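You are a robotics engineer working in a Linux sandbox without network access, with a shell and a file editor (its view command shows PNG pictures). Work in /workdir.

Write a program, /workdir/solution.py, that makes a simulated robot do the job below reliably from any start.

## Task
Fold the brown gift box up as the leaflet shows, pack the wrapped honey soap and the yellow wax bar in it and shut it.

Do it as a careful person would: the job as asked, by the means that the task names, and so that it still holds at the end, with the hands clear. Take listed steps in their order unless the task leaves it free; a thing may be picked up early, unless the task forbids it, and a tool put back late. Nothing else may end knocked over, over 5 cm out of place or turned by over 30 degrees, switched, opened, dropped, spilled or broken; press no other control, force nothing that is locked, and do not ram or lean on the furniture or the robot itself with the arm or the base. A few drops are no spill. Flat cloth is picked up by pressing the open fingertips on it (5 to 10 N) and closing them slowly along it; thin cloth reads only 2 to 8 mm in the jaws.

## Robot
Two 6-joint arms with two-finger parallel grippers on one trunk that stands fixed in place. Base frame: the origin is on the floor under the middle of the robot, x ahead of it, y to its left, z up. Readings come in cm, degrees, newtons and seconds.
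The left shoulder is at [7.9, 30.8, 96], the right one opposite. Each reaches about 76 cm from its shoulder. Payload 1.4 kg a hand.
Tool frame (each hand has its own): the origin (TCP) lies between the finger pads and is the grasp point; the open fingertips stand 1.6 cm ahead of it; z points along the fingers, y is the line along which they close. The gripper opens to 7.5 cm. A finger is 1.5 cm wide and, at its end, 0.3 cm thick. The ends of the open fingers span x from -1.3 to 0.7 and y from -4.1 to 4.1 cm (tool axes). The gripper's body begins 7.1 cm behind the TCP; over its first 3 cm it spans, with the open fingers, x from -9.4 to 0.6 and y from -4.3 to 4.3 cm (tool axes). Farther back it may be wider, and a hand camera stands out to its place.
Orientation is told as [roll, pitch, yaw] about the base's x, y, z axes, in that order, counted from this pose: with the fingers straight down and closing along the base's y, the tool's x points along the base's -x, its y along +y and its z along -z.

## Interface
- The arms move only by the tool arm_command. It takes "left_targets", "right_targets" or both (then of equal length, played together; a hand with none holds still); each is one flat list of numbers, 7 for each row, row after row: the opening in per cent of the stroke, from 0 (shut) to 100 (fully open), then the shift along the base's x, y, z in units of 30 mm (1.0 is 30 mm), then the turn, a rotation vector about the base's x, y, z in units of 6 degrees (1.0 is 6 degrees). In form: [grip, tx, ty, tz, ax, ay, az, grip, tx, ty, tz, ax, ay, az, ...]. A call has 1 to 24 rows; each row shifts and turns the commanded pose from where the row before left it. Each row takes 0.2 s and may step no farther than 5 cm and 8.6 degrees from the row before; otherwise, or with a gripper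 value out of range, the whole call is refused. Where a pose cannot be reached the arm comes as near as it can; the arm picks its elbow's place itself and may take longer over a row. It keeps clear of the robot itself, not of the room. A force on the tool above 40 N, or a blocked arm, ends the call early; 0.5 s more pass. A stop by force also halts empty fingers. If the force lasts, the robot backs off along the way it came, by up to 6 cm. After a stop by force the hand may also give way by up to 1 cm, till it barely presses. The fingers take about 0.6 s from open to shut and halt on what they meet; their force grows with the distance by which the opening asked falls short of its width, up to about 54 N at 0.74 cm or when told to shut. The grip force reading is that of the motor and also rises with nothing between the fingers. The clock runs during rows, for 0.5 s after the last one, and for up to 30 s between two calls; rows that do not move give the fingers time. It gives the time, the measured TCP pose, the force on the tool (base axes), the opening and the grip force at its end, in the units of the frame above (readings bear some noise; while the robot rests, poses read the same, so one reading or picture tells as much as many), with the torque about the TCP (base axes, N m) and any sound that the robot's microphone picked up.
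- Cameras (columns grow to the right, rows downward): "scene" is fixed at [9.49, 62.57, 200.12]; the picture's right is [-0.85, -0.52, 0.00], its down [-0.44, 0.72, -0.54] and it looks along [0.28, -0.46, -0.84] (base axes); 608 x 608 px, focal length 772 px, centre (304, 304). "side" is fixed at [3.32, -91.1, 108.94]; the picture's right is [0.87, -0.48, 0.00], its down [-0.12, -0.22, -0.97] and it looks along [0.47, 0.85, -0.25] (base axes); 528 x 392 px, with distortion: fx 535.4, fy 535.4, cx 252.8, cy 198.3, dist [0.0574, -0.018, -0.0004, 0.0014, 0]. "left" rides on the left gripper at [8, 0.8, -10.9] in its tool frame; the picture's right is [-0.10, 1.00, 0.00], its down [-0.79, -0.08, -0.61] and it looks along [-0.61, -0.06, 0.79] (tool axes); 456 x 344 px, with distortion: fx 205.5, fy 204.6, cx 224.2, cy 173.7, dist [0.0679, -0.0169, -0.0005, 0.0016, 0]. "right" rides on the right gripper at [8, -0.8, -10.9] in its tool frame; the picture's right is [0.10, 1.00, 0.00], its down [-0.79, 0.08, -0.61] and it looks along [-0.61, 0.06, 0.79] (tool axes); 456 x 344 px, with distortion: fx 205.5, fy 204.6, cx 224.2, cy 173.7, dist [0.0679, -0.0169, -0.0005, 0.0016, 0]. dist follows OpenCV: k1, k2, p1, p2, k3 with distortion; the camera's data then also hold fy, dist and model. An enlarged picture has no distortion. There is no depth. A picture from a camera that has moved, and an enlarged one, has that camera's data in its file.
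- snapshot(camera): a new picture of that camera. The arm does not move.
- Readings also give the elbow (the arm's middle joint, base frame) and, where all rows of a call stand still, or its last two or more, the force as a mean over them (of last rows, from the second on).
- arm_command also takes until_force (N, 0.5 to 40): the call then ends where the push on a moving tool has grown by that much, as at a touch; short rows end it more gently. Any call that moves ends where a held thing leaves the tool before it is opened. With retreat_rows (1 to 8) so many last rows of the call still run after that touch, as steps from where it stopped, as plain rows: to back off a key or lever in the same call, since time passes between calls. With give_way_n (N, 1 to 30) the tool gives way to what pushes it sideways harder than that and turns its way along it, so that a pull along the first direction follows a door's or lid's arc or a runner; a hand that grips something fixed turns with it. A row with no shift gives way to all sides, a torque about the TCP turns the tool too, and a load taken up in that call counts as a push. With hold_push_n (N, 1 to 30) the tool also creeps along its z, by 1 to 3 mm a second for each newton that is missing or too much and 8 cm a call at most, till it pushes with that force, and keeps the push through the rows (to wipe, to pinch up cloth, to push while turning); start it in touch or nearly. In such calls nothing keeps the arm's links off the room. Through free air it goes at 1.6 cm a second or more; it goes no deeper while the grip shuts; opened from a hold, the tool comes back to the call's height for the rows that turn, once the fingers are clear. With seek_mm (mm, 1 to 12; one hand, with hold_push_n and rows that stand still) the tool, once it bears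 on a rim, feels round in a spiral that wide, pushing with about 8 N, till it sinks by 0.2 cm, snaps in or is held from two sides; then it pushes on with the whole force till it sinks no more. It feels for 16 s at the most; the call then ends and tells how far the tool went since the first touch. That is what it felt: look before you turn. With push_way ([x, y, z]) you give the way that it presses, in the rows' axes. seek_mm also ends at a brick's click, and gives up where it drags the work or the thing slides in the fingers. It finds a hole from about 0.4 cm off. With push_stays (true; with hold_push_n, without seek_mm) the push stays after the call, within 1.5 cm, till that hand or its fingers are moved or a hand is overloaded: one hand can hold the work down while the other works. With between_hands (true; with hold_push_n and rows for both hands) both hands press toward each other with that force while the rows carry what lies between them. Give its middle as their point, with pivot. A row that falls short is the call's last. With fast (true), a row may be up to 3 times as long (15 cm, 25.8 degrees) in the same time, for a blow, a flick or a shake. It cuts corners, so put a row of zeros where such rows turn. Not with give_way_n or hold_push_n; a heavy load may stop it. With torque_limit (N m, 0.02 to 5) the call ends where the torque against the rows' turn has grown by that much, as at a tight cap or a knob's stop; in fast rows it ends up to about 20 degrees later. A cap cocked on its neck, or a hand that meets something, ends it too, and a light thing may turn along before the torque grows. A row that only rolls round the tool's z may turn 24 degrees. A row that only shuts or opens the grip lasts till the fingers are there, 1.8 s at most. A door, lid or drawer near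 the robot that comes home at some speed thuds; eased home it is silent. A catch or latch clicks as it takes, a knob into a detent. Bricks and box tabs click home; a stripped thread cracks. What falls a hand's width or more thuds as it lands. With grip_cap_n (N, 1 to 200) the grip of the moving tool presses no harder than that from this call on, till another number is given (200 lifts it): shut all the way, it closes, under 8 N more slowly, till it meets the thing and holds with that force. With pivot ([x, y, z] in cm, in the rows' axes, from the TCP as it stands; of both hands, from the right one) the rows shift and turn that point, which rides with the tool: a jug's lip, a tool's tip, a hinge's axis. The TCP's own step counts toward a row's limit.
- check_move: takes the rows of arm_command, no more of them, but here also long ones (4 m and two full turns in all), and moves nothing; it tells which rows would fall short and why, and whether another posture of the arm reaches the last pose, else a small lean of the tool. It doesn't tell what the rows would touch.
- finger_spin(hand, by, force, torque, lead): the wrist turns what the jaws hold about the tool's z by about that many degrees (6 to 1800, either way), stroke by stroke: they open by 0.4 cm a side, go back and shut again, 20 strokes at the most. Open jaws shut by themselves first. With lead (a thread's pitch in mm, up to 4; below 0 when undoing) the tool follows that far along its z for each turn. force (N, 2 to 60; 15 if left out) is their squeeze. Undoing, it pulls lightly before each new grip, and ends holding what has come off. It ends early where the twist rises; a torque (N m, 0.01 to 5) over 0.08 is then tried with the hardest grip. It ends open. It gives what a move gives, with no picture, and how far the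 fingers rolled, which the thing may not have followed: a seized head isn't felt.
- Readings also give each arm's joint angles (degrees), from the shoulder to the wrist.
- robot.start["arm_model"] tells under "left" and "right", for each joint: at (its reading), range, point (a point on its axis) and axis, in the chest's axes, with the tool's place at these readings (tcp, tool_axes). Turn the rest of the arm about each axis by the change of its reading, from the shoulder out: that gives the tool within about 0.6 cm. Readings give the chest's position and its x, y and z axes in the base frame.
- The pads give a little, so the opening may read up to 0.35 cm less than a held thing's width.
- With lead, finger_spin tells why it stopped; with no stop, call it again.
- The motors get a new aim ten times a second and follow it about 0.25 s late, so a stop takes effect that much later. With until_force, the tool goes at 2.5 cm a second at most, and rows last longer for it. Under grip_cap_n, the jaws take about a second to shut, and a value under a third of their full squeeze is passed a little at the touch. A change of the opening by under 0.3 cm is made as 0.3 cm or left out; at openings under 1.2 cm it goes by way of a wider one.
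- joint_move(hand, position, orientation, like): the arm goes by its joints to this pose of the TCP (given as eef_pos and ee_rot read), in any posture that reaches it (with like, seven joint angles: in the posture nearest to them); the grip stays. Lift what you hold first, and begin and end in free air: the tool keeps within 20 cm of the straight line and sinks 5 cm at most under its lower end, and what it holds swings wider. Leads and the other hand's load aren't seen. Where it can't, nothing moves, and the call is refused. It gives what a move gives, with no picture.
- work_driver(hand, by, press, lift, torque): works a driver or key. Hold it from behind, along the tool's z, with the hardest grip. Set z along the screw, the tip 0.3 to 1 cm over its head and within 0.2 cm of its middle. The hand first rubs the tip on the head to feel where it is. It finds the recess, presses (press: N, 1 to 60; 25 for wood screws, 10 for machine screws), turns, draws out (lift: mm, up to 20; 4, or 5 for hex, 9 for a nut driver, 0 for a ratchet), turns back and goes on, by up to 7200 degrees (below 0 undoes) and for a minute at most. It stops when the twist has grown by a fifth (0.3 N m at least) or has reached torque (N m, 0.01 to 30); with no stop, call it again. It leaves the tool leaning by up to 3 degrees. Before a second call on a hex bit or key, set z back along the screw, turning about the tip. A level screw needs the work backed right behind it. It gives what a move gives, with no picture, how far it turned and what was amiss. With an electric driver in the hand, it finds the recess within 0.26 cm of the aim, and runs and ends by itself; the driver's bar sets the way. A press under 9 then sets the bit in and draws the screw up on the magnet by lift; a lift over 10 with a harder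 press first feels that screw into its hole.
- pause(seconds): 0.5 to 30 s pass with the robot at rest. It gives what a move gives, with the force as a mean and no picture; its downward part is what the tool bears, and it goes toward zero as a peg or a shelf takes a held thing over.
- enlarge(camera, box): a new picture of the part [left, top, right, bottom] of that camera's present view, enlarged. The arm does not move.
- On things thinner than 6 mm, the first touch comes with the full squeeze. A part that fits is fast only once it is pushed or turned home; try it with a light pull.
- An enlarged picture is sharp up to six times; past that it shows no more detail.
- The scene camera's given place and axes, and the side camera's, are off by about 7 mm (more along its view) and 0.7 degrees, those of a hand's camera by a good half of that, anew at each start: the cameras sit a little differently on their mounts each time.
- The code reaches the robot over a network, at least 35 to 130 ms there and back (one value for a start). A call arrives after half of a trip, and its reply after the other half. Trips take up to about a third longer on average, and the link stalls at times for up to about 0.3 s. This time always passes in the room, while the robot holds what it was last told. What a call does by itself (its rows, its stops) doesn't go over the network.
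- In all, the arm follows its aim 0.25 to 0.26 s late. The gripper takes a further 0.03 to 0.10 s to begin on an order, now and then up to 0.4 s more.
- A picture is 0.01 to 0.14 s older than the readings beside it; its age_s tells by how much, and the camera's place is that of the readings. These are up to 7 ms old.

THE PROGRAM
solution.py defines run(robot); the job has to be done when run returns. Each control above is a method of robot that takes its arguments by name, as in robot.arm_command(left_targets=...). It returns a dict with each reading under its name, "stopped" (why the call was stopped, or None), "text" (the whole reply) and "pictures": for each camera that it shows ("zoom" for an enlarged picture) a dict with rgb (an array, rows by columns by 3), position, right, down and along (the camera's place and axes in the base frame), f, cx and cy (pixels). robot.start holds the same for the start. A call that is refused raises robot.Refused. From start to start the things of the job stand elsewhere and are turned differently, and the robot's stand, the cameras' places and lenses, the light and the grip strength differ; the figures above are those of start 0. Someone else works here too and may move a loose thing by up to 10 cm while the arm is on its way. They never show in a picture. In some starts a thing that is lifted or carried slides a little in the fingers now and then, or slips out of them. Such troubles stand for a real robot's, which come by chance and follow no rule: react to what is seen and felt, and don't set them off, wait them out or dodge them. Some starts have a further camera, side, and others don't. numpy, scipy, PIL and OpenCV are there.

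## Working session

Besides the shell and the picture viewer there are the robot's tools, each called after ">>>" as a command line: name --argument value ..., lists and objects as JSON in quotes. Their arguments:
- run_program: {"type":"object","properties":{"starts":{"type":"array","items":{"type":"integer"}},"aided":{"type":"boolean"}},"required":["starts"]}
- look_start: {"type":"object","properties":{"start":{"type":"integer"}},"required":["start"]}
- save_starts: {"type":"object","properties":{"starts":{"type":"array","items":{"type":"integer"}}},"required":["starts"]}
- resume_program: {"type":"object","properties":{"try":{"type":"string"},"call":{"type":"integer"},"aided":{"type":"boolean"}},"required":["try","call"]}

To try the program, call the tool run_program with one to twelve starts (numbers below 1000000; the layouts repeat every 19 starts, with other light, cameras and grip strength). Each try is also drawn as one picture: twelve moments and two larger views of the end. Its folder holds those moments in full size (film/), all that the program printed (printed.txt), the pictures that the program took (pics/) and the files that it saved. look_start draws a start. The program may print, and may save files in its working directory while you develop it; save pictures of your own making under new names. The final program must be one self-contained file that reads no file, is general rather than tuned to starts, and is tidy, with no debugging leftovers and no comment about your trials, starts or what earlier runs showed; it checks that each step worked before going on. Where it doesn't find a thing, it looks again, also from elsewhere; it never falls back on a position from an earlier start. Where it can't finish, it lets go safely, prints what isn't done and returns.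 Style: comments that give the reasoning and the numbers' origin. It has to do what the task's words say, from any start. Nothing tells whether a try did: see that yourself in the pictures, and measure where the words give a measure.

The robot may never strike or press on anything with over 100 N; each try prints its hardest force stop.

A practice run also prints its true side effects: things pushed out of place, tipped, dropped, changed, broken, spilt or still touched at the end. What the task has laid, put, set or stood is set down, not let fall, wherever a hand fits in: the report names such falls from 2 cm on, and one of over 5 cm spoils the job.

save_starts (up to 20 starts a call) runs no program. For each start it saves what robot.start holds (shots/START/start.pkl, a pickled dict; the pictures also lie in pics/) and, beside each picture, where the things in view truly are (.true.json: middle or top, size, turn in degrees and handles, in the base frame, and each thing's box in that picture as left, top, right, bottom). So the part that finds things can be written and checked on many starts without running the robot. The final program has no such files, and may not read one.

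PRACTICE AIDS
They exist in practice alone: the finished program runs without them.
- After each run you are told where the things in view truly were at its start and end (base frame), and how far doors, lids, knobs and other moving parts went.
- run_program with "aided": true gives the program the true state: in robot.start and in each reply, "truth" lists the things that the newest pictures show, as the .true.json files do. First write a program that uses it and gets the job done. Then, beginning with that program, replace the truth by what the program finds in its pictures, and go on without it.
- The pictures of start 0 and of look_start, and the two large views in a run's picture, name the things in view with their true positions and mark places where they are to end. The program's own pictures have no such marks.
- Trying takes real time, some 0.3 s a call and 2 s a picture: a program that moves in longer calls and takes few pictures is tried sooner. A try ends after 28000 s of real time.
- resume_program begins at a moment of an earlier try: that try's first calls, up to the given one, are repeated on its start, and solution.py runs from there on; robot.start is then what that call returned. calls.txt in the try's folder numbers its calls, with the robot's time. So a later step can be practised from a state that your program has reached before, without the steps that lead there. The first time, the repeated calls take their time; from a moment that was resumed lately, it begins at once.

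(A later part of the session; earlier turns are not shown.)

```bash
cd /workdir; cat exp/ops.py
```

```text
def sense(b,camera='scene'):
    c=b.snap(None,camera); note(b,c); log('sense',state(b)); b.B=box_frame(*b.tb['centre'][:2],b.tb['yaw'])
class Crease:
    """working frame at a crease: e outward, w up, t along the crease (away from the robot)"""
    def __init__(s,B,origin,out):
        s.o=ap(B,[*origin,0]); s.e=B[:3,:3]@[*out,0]; t=np.cross(Z,s.e); s.t=t*np.sign(t[0]); s.y=np.sign(np.cross(-Z,-s.t)@s.e)
    def pad(s,gap): return np.array([0.05,s.y*gap/2,1.6])
    def pose(s,e,w,lean,t=0,gap=0,back=0,swing=0):
        """gap>0: the outer finger's pad tip is at (e,w); gap<0: the inner finger's"""
        k=np.radians(lean); R=rot(Z,swing*np.sign(np.cross(s.e,-s.t)[2]))@axes(-np.sin(k)*s.e-np.cos(k)*Z,-s.t)@rot(Y,-back)
        return at(s.o+e*s.e+w*Z+t*s.t,R,s.pad(gap))
    def arc(s,a,r,lean,**k): return s.pose(*pol((0,T/2),a,r),lean,**k)
    def normal(s,a): return -np.sin(np.radians(a))*s.e+np.cos(np.radians(a))*Z

def yaw_of(B): return np.degrees(np.arctan2(B[1,0],B[0,0]))
def natural(a,p,lean=0):
    """fingertip at p, fin along the arm, leaning back toward the shoulder"""
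    d=np.array(p)-[6,30*a.side,0]; return at(p,rot(Z,np.degrees(np.arctan2(d[1],d[0]))*.6)@rot(Y,-lean)@DOWN)
def reaches(a,poses,margin=4):
    q=np.array([-25*a.side,25,75,40,90,-25*a.side]); m=99
    for M in poses:
        q,ok=a.ik(M[:3,3],M[:3,:3],q); m=min(m,(q-a.lim[:,0]).min(),(a.lim[:,1]-q).min()) if ok else -1
        if m<margin: return 0
    return m
def slide(b,a,path,press,mu,w):
    """fingertip along path (poses at height 0), pressing"""
    up=lambda M,h:shifted(M,h*Z)
    b.move(a,[To(up(path[0],8),0,at=TIP),up(path[0],w+.9)]); b.move(a,[up(path[0],w),To(force=-press*Z)],step=.4)
    tips=[ap(M,TIP) for M in path]
    b.move(a,[To(up(M,w),force=press*(mu*unit(q-p)-Z)) for M,p,q in zip(path[1:],tips,tips[1:])],step=1.5); log(tell(b,'slid',a))
    M=a.where(b.r); b.move(a,[To(M,force=-press*Z),To(force=O3),up(M,1),up(M,8)])
def turn_blank(b,deg):
    c=np.array([0,5.7,0]); best=None
    for m in (1,-1):
        for p,n in (((19.5,-4.95),(0,1)),((19.5,4.95),(0,-1)),((7.77,24.3),(-1,0)),((13.63,18),(-1,0)),((14.02,-8),(-1,0))):
            p=np.array([m*p[0],p[1],0]); n=np.array([m*n[0],n[1],0.]); w=np.cross(p-c,n)[2]/13.6**2
            if w*deg<0: continue
            pivot=c+np.cross(Z,n)/w; k=int(abs(deg)/8)+1
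            pts=[ap(b.B,p-2*n)]+[ap(b.B@about(pivot,Z,deg*i/k),p-.5*n) for i in range(k+1)]
            for a in (b.L,b.R):
                path=[natural(a,q,10) for q in pts]
                if min(q[0] for q in pts)>25 and reaches(a,path) and (best is None or abs(w)>best[0]): best=abs(w),a,path
    slide(b,best[1],best[2],3,.8,0); return best[1]
def shift_blank(b,a,spot,d):
    p=ap(b.B,[*spot,0]); k=int(np.linalg.norm(d)/3)+1
    slide(b,a,[natural(a,p+np.array([*d,0])*i/k,10) for i in range(k+1)],6,.7,T)
def park(b,a): b.move(a,[natural(a,(33,a.side*30,92),10)])
def prelift(b,a,c,length,t=0,tilt=22,press=19,squeeze=14):
    e=length+.4-7.5; P=lambda w,lean,gap=7.5:c.pose(e,w,lean,t,-gap)
    b.move(a,[To(P(7,3),7.5,at=c.pad(-7.5)),P(1,3)],step=2.5); b.trim(a,n=1)
    b.move(a,[P(T,3),To(force=-6*Z)],step=.4); level(b,a,T); b.move(a,[To(force=-press*Z)])
    b.move(a,[To(gap=g) for g in (7.1,6.7,6.3,5.5,0,0,0)],grip_cap_n=squeeze); w=b.r[a.h+'_gripper_width']; log(tell(b,'shut',a))
    b.move(a,[To(P(T,-tilt,w+.4),at=c.pad(-w))],deg=4); cam(b,'pre',a)
    b.move(a,[To(gap=7.5,force=-6*Z),To(force=O3),To()],grip_cap_n=200); b.move(a,[P(1,-tilt),P(6,-tilt)],step=2); cam(b,'set',a)
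def hold(b,a,P,press=18,flat=True):
    b.move(a,[To(P(8),0,at=TIP),P(1.2)],step=2.5); b.move(a,[P(T+.1),To(force=-6*Z)],step=.4); flat and level(b,a,T); b.move(a,[To(force=-press*Z)])
def let_go(b,*arms):
    jobs=[]
    for a in arms: a.bias=np.zeros(6); M=a.where(b.r); jobs+=[a,[To(M,force=a.force*[0,0,.5]),To(force=O3)]]
    b.move(*jobs)
def rub_up(b,a,c,length,t,top,push,lean=8,g=3,moment=36):
    P=lambda e,w,k=0:c.pose(e,w,lean-k,t,g)
    b.move(a,[To(P(length+.8,5),g,at=c.pad(g)),P(length+.8,1)]); b.move(a,[P(length+.8,0),To(force=-5*Z)],step=.4); level(b,a,0)
    b.move(a,[To(P(length,0),force=-6*Z-4*c.e),To(P(length-.5,0),force=-8*Z-(push+2)*c.e)],step=.4); log(tell(b,'touch',a))
    sweep(b,a,[To(P(*pol((0,0),k,length-.6),k),force=-push*c.normal(k-90)+min(k/12,1)*moment/length*c.normal(k)) for k in np.linspace(0,top,7)[1:]],'rub',step=.8); a.bias*=0
    b.move(a,[To(P(*pol((0,0),top,length),top),force=O3),P(length+1.5,length*np.sin(np.radians(top)))]); cam(b,'set',a)
def on_flap(c,a,r,lean,moment,t=0,gap=0,steer=False):
    """fingertip on the outer face of a flap at angle a"""
    n=c.normal(a); beta=np.clip(155-a,0,22)*np.clip((a-90)/30,0,1)*steer; F=moment/r/np.cos(np.radians(beta))*c.normal(a+beta)
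    off=T/2+(0 if gap else .3*abs(np.cos(np.radians(a-90+lean))))
    return To(shifted(c.arc(a,r,lean,t=t,gap=gap),-off*n+.03*F),gap,F,c.pad(gap))
def lowest(b,a):
    M=a.where(b.r); g=b.r[a.h+'_gripper_width']/2
    return min(ap(M,[x,y,1.6])[2] for x in (-.55,.7) for y in (-g-.3,g+.3))-TABLE
def level(b,a,w):
    d=w-(lowest(b,a)-.02*a.force[2]); a.off=a.off+d*Z; a.goal=shifted(a.goal,d*Z); log('level',a.h,d,a.off)
def scoop(b,a,c,length,t,g=0,depth=1.2,lean=45,h=.45):
    P=lambda e,w:c.pose(e,w,lean,t,g)
    b.move(a,[To(P(length+1.2,5),g,at=c.pad(g)),P(length+1.2,1.3)]); b.move(a,[P(length+1.2,h)],step=.4); b.trim(a)
    b.move(a,[P(length-.3,h),To(P(length-depth,h+.15),force=-1.5*c.e)],step=.4); cam(b,'under',a)

def steer(b,a,gain=.7):
    a.bias=a.bias+gain*np.linalg.solve(a.jac(a.q)[1],diff(a.goal,a.where(b.r)))
def sweep(b,a,wps,name,also=None,each=2,step=.6,gain=.7):
    for i in range(0,len(wps),each):
        b.move(a,wps[i:i+each],step=step); steer(b,a,gain)
        if name: cam(b,name+str(i),a,also=also)
def unload(b,a,c,top,lean,moment,t=0,r=5):
    a.bias*=0; b.move(a,[on_flap(c,k,r,lean,moment*max(0,k-top*.58)/(top*.42),t) for k in np.linspace(top,top*.45,6)],step=.8)
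def back_wall(b,K,F):
    k=Crease(b.B,(0,5.4),(0,1))
    for i in range(2): prelift(b,K,Crease(b.B,(0,22.16),(0,1)),5.78,0,tilt=22+8*i); sense(b,K.h)
    k=Crease(b.B,(0,5.4),(0,1)); hold(b,F,lambda w:k.pose(-8.8,w,-52),18)
    scoop(b,K,k,22.5,0,depth=1.3,h=.5)
    b.move(K,[To(k.arc(a,r,l),force=1.3*k.normal(a)) for a,r,l in ((8,20.5,55),(20,19.8,62),(35,19.5,62),(50,19.5,62),(65,19.5,62),(80,19,62))],step=1.2); cam(b,'b80',K,also=F); assert b.ang['back']>50
    b.move(K,[on_flap(k,a,r,62,24) for a,r in ((80,15),(78,10),(78,7),(78,5))],step=1); cam(b,'slid',K,also=F)
    sweep(b,K,[on_flap(k,a,5,l,m) for a,l,m in ((85,60,24),(95,60,24),(107,55,24),(118,50,24),(128,45,24),(135,40,24),(139,40,26),(141,40,30))],'b',F); b.peek('b140')
    b.call('pause',seconds=25); unload(b,K,k,140,52,24); b.move(K,[To(k.pose(9,9,50),force=O3)]); cam(b,'back',K)
    let_go(b,F); b.move(F,[k.pose(-10,3,-52),k.pose(-20,8,-45)])
def front_wall(b,F,K):
    c=Crease(b.B,(0,-5.4),(0,-1)); k=Crease(b.B,(0,5.4),(0,1)); t=-1.8
    b.move(K,[k.pose(11,18,30),k.pose(8,25,25),k.pose(-2,25,20),k.pose(-2,20.5,20)])
    b.move(K,[k.arc(65,20.6,20)],step=.5); b.peek('tipped')
    b.move(F,[To(c.pose(8.5,3,50,t),0,O3,TIP),c.pose(8,.9,50,t)],step=1.5); b.move(F,[c.pose(5,.9,50,t)],step=.6); cam(b,'under',F)
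    b.move(K,[k.pose(2,20.5,20)],step=.6); b.move(K,[k.pose(-2,17,15,2.2)])
    hold(b,K,lambda w:k.pose(-4.8+w*.3,w,18,2.2),22,False); cam(b,'held',K)
    sweep(b,F,[on_flap(c,a,5,l,m,t) for a,l,m in [(a,52,26 if a<30 else 19) for a in range(20,126,15)]+[(132,52,19),(136,52,20),(139,52,22),(141,52,26)]],'f',K); b.peek('f140')
    b.call('pause',seconds=25); unload(b,F,c,140,52,18,t); b.move(F,[To(c.pose(7,8,45),force=O3)]); cam(b,'front',F)
    let_go(b,K); b.move(K,[k.pose(-4,8,15,2.2),k.pose(-6,14,10)])
def swing_box(b,K,goal):
    c=Crease(b.B,(0,-5.4),(0,-1)); t=-3*np.sign(c.t@(goal[:3,1]))*0+3; P=lambda w:c.pose(.5,w,0,t)
    b.move(K,[To(P(10),4,O3,TIP),P(3.5)],step=1.5); b.move(K,[To(gap=0),To(),To()],grip_cap_n=20); log(tell(b,'pinch',K))
    G=inv(b.B)@K.goal; b.move(K,[shifted(blend(b.B,goal,k)@G,.3*Z) for k in np.linspace(0,1,13)],step=1.5,deg=5); b.trim(K); log(tell(b,'swung',K))
    b.move(K,[To(gap=4),To(),To()],grip_cap_n=200); b.move(K,[shifted(K.goal,9*Z)])
def side_frame(b,a):
    s=np.sign(b.B[1,0])*a.side; return Crease(b.B,(9.33*s,0),(s,0)),'R' if s>0 else 'L'
def ear(b,a,sg,wall,top=3.3):
    c,name=side_frame(b,a); lean,swing=(62,30) if sg>0 else (58,3); w=1.9
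    P=lambda e,d,w=w,a=86:c.pose(e,w,lean,sg*(5.4+w/np.tan(np.radians(a))-d),swing=swing)
    n=lambda k:-sg*np.cos(np.radians(k))*c.t-np.sin(np.radians(k))*c.e
    out=-2-4*np.cos(np.radians(wall))
    b.move(a,[To(P(9,out,7),0,O3,TIP),P(7,out),P(3,out)],step=2)
    sweep(b,a,[To(P(3,0),force=1.5*n(0)),To(P(3,1.5),force=2*n(20)),To(P(2,2.9),force=2*n(45)),To(P(0,3.1),force=2.3*n(80)),To(P(-2,3.1),force=2.3*n(100)),To(P(-top,3.1),force=2.3*n(110))],'ear%s%+d_'%(name,sg))
    b.call('pause',seconds=20); a.bias*=0
    b.move(a,[To(P(0,3.1),force=O3),P(4,3.1),P(8,3,4)],step=1); cam(b,'set%s%+d'%(name,sg),a)
def hold_floor(b,a,press=18,e=-6.5):
    c,_=side_frame(b,a); hold(b,a,lambda w:c.pose(e+.4*w,w,22,-2.6,back=8),press)
def leave_floor(b,a):
    c,_=side_frame(b,a); let_go(b,a); b.move(a,[c.pose(-4,9,22,-2.6,back=8),c.pose(6,12,30,-2.6,back=8)])
def right_back(b,a):
    c,_=side_frame(b,a); P=lambda e,k:c.pose(e,12.5*np.sin(np.radians(k)),62,5.4+12.5*np.cos(np.radians(k))+.8,swing=10)
    b.move(a,[To(P(14,75),0,O3,TIP),P(9,58),P(2.8,58)],step=2); b.move(a,[P(2.8,k) for k in (70,80,93)],step=.7); cam(b,'righted',a); b.move(a,[P(2.8,75),P(8,75)],step=1); cam(b,'rset',a)
def pinch_front(b,a,wall=87,e=-4.4):
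    c,_=side_frame(b,a); s=c.e@b.B[:3,0]; k=np.radians(25)
    R=rot(b.B[:3,0],90-wall)@axes(-np.sin(k)*c.e-np.cos(k)*Z,c.e)
    p=ap(b.B,[-e*s,-5.4-3.6*np.cos(np.radians(wall)),3.7]); M=at(p,R)
    b.move(a,[To(shifted(M,7*Z-.7*c.t),4,O3,TIP),shifted(M,-.4*c.t)],step=1.5); b.trim(a,n=1); b.move(a,[To(M,2)]); b.grip(a,0); log(tell(b,'pinch',a)); return M
def raise_side(b,a,o):
    c,name=side_frame(b,a); t=-3.2; M=pinch_front(b,o)
    b.move(o,[about(ap(b.B,[0,5.5,0]),b.B[:3,0],-12)@M],step=.5,deg=3)
    P=lambda e,w:c.pose(e,w,50,t)
    b.move(a,[To(P(16,5),0,O3,TIP),P(15.5,.8)],step=1.5); b.move(a,[P(11.3,.8)],step=.8); cam(b,'under',a)
    b.move(o,[M,To(force=-12*Z)],step=.5,deg=3); sense(b,a.h); c,name=side_frame(b,a)
    sweep(b,a,[To(P(*pol((0,.1),k,11.2)),force=1.3*c.normal(k)) for k in (15,35,55,75,90)],None); a.bias*=0
    b.move(a,[To(P(*pol((0,.1),k,11.2)),force=O3) for k in (70,50,35)]+[P(15,6),P(15,13)],step=1.5); cam(b,'raised',a)
def roll_side(b,a,o,back=18):
    c,name=side_frame(b,a); t=-3.0
    P=lambda e,w,lean=50,g=0:c.pose(e,w,lean,t,-g,back=back*(50-lean)/50)
    b.move(a,[To(P(16,12),0,O3,TIP),P(15,5,58),P(*pol((0,0),32,10.5),58)],step=2)
    sweep(b,a,[To(P(*pol((0,.1),k,11)),force=1.1*c.normal(k)) for k in (55,75,90,98)],None,o)
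    def roll(phi,r,lean,slack=None,g=None,f=3.5):
        e,w=pol(pol((0,6.44),min(phi-20,160),.68),phi,r); n=c.normal(phi); e+=.14*np.sin(np.radians(phi))+.3*(phi<180); w-=.14*np.cos(np.radians(phi))
        g=slack-e if g is None else g
        return To(P(e,w,lean,g),g,f*(n if phi<=200 else n[2]*Z),c.pad(-g))
    sweep(b,a,[roll(120,4.5,40,g=2),roll(140,4.5,28,g=4),roll(160,4.3,14,g=6),roll(180,4.2,4,g=6.2)],None,o)
    sweep(b,a,[roll(195,4.1,0,1.0),roll(210,4,0,.6),roll(225,3.9,0,.3),roll(240,3.9,0,.14),roll(252,4,0,.14)],None,o,each=1); cam(b,'die',a,also=o)
    b.move(a,[To(P(-.82,2.6,0,.96),1.6,O3,c.pad(-.96))])
    for i in range(4):
        w=b.grip(a,0); cam(b,'hard%d'%i,a,also=o)
        if w<1.02: break
        b.grip(a,w+.6)
    b.grip(a,0,10)
    b.move(a,[To(force=-22*Z)]); cam(b,'down',a)
    b.move(a,[To(force=O3)]); b.grip(a,3); a.bias*=0; b.move(a,[P(-1.8,9,0,3)],step=1); cam(b,'off',a)
def unpinch(b,o):
    b.move(o,[To(force=O3)]); b.grip(o,4); o.bias*=0; b.move(o,[shifted(o.goal,8*Z)],step=1.5)
def pack(b,a,name,size,u,lean=30):
    def find(camera):
        it=[t for t in b.snap(None,camera)['truth'] if t['name']==name]; return it and it[0]
    it=find('scene')
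    if not it: b.move(a,[natural(a,(32,a.side*25,92),10)]); it=find(a.h)
    goal=b.B@H(rot(Z,90),(u,.3,T)); A=None
    for lean in (30,24,36):
      G=at([0,0,.75],rot(Y,-lean)@DOWN)
      for flip in (0,180):
        C=box_frame(*it['centre'][:2],it['yaw']+flip)@G
        if A is None and b.free(a,[blend(a.goal,shifted(C,8*Z),.5),shifted(C,8*Z),C]): A=C; keep=flip,G
    if A is None: return
    flip,G=keep; log('pick',name,flip)
    b.move(a,[To(shifted(A,8*Z),7.5,O3,TIP)]); it=find(a.h); A=box_frame(*it['centre'][:2],it['yaw']+flip)@G
    b.move(a,[shifted(A,3*Z)]); b.trim(a); b.move(a,[A],step=1); b.trim(a,n=1); w=b.grip(a,0,15); log(tell(b,'picked',a))
    D=goal@G; via=shifted(D,9*Z+b.B[:3,:3]@[np.sign(u)*18,-3,0]); b.move(a,[shifted(A,9*Z),via,shifted(D,9*Z-3*b.B[:3,1]),shifted(D,7.5*Z)],step=2); b.trim(a); cam(b,'over',a)
    b.move(a,[shifted(D,1*Z)],step=1); b.trim(a,n=1); b.move(a,[D],step=.4); b.grip(a,w+1.2); cam(b,'put',a); a.bias*=0
    b.move(a,[shifted(D,7*Z),shifted(D,9*Z-3*b.B[:3,1]),via],step=1.5)
def lid_frame(b,lid=None,back=None):
    """origin on the lid's crease; x along u, y up the lid, z out of its inner face"""
    ang={**b.ang,**({} if lid is None else {'lid':lid})}; return b.B@fold(ang)['lid']@H(p=(0,11.69,T/2))
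def wing_pose(b,a,om,lean=72,r=3.9,s=4.7,lid=None):
    c,_=side_frame(b,a); Lf=lid_frame(b,lid); sg=np.sign(c.e@Lf[:3,0]); k=np.radians(om)
    n=ap(H(Lf[:3,:3]),[-sg*np.sin(k),0,np.cos(k)]); p=ap(Lf,[sg*(8.17+r*np.cos(k)),s,r*np.sin(k)])-.4*n
    sw=np.interp(om,[0,60,130],[0,10,30]); e=np.cos(np.radians(sw))*c.e-np.sin(np.radians(sw))*c.t; L=np.radians(lean)
    return at(p,axes(-np.sin(L)*e-np.cos(L)*Z,e)),n
def tuck_pose(b,a,tau,lid=0,L=42,u=4.8,rho=4.3):
    c,_=side_frame(b,a); Lf=lid_frame(b,lid); sg=np.sign(c.e@Lf[:3,0]); k=np.radians(tau); L=np.radians(L)
    d=Lf[:3,:3]@[0,np.cos(k),np.sin(k)]; return at(ap(Lf,[sg*u,10.47,0])+rho*d,axes(-np.sin(L)*c.e-np.cos(L)*d,c.e))
def shut_pose(b,a,lid,tau,lean,side,u=2.5,rho=3.2):
    c,_=side_frame(b,a); Lf=lid_frame(b,lid); sg=np.sign(c.e@Lf[:3,0]); k=np.radians(tau)
    d=Lf[:3,:3]@[0,np.cos(k),np.sin(k)]; n=Lf[:3,:3]@[0,-np.sin(k),np.cos(k)]; s=np.radians(side)
    R=rot(b.B[:3,0],lean)@axes(-np.sin(s)*c.e-np.cos(s)*Z,c.e)
    return at(ap(Lf,[sg*u,10.47,0])+rho*d-.4*n,R),n,d
def backstop_pose(b,a,d=0,u=2):
    c,_=side_frame(b,a); return c.pose(u-9.33,5.2,55,6.35+d,swing=-5)
def wing(b,a,top=168):
    P=lambda om,f=0,**k:(lambda M,n:To(M,0,f*n,TIP))(*wing_pose(b,a,om,**k)); c,_=side_frame(b,a)
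    M=wing_pose(b,a,-25)[0]; b.move(a,[To(shifted(M,8*c.e+4*Z),0,O3,TIP),shifted(M,4*c.e),M],step=2)
    b.trim(a,n=1); sweep(b,a,[P(k,3.5 if k<50 else 3) for k in (5,25,45,65,85,105,125,145,top)],'wing'+a.h[0],each=1,step=.8,gain=.5)
    b.call('pause',seconds=20); a.bias*=0
    b.move(a,[P(k,f) for k,f in ((150,2.5),(130,1.6),(110,.8),(90,0),(65,0))],step=.8); b.move(a,[shifted(a.goal,6*c.e+3*Z)]); cam(b,'wset'+a.h[0],a)
def tuck(b,a,top=88,pull=-6):
    c,_=side_frame(b,a); t0,l0=b.ang['tuck'],b.ang['lid']; M=tuck_pose(b,a,t0,l0)
    b.move(a,[To(shifted(M,-7*M[:3,2]+3*c.e),4,O3,TIP),shifted(M,-4*M[:3,2]),M],step=2); b.trim(a,n=1); b.grip(a,0,30); cam(b,'tpinch',a)
    for k in (.33,.66,1): b.move(a,[tuck_pose(b,a,t0+(top-t0)*j,l0+(pull-l0)*j) for j in (k-.22,k-.11,k)],step=1,deg=5); cam(b,'tuck%.1f'%k,a)
    b.call('pause',seconds=10)
    b.move(a,[tuck_pose(b,a,top*k,pull*j) for k,j in ((.9,.7),(.75,.3),(.62,0))],step=1,deg=5); b.grip(a,3); a.bias*=0
    b.move(a,[shifted(a.goal,-5*a.goal[:3,2]),shifted(a.goal,-5*a.goal[:3,2]+6*c.e)],step=1.5); cam(b,'tset',a)
def cage(b,a,lid,tau,rho,lean,fn=0,fl=0,off=0,wide=0,side=22):
    """near fingertip on the tuck's outer face, far one on the lid's"""
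    c,_=side_frame(b,a); Lf=lid_frame(b,lid); k=np.radians(tau); s=np.radians(side)
    d=Lf[:3,:3]@[0,np.cos(k),np.sin(k)]; n=Lf[:3,:3]@[0,-np.sin(k),np.cos(k)]; m=Lf[:3,2]
    R=rot(b.B[:3,0],lean)@axes(-np.sin(s)*c.e-np.cos(s)*Z,c.e); sg=np.sign(R[:3,1]@c.t); y=sg*R[:3,1]
    p=ap(Lf,[0,10.47,0])+rho*d-(.14+.25*abs(n[2])+off)*n
    g=min(7.5,((p-Lf[:3,3])@m+.14+.25*abs(m[2]))/max(-y@m,.01)+wide); P=np.array([.05,-sg*g/2,1.6])
    return To(at(p,R,P),g,fn*n+fl*m,P)
def shut(b,a,o):
    c,_=side_frame(b,o); M=backstop_pose(b,o,2,1)
    b.move(o,[To(shifted(M,14*c.e+8*Z),0,O3,TIP),shifted(M,8*c.e+2*Z),M],step=2); b.move(o,[backstop_pose(b,o,-.2,1)],step=.6); b.trim(o,n=1); cam(b,'stop',o)
    t0,l0=b.ang['tuck'],b.ang['lid']; C=lambda *p,**k:cage(b,a,*p,**k)
    w=C(l0,t0,4.8,5,off=1,wide=9); b.move(a,[To(shifted(w.pose,4*Z+10*side_frame(b,a)[0].e),7.5,O3,w.at),shifted(w.pose,3*Z),w],step=2); b.trim(a,n=1)
    sweep(b,a,[C(l0+5,60,4.8,5,1.3,wide=9),C(l0+8,72,4.8,5,2.5,wide=9),C(l0+9,85,4.7,5,3.5,wide=9),C(l0+9,98,4.5,3,4,wide=3),C(l0+10,110,4.2,0,4.3,wide=.5)],'fold',o,each=1,gain=.5); b.mark('folded')
    b.move(o,[To(force=-1.5*c.t)])
    sweep(b,a,[C(l,t,r,k,3.5,f) for l,t,r,k,f in ((22,112,4,0,1.5),(35,112,3.7,3,2),(46,112,3.5,7,2.5),(55,112,3.3,10,2.5),(62,112,3.1,12,3),(68,109,2.8,14,3),(73,104,2.2,14,3))],'shut',o,each=1,gain=.7)
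    def Q(lid,s,f,off=0):
        P=a.at*[1,0,1]-np.sign(a.at[1])*3.75*Y; Lf=lid_frame(b,lid); return To(at(ap(Lf,[0,s,-.39-off]),a.goal[:3,:3],P),7.5,f*Lf[:3,2],P)
    b.move(o,[To(force=O3)]); sweep(b,a,[Q(74,6,4),Q(79,7,5),Q(85,7.5,5),Q(91,7.5,7)],'press',o,each=1,gain=.5); up=Q(88,8.5,0); far=Q(80,8.5,0,3)
    b.call('pause',seconds=25); a.bias*=0; b.move(a,[To(force=O3),shifted(a.goal,7*Z)],step=.6); cam(b,'done',a)
    b.move(o,[M,shifted(M,8*c.e+2*Z),shifted(M,14*c.e+8*Z)],step=2)
```

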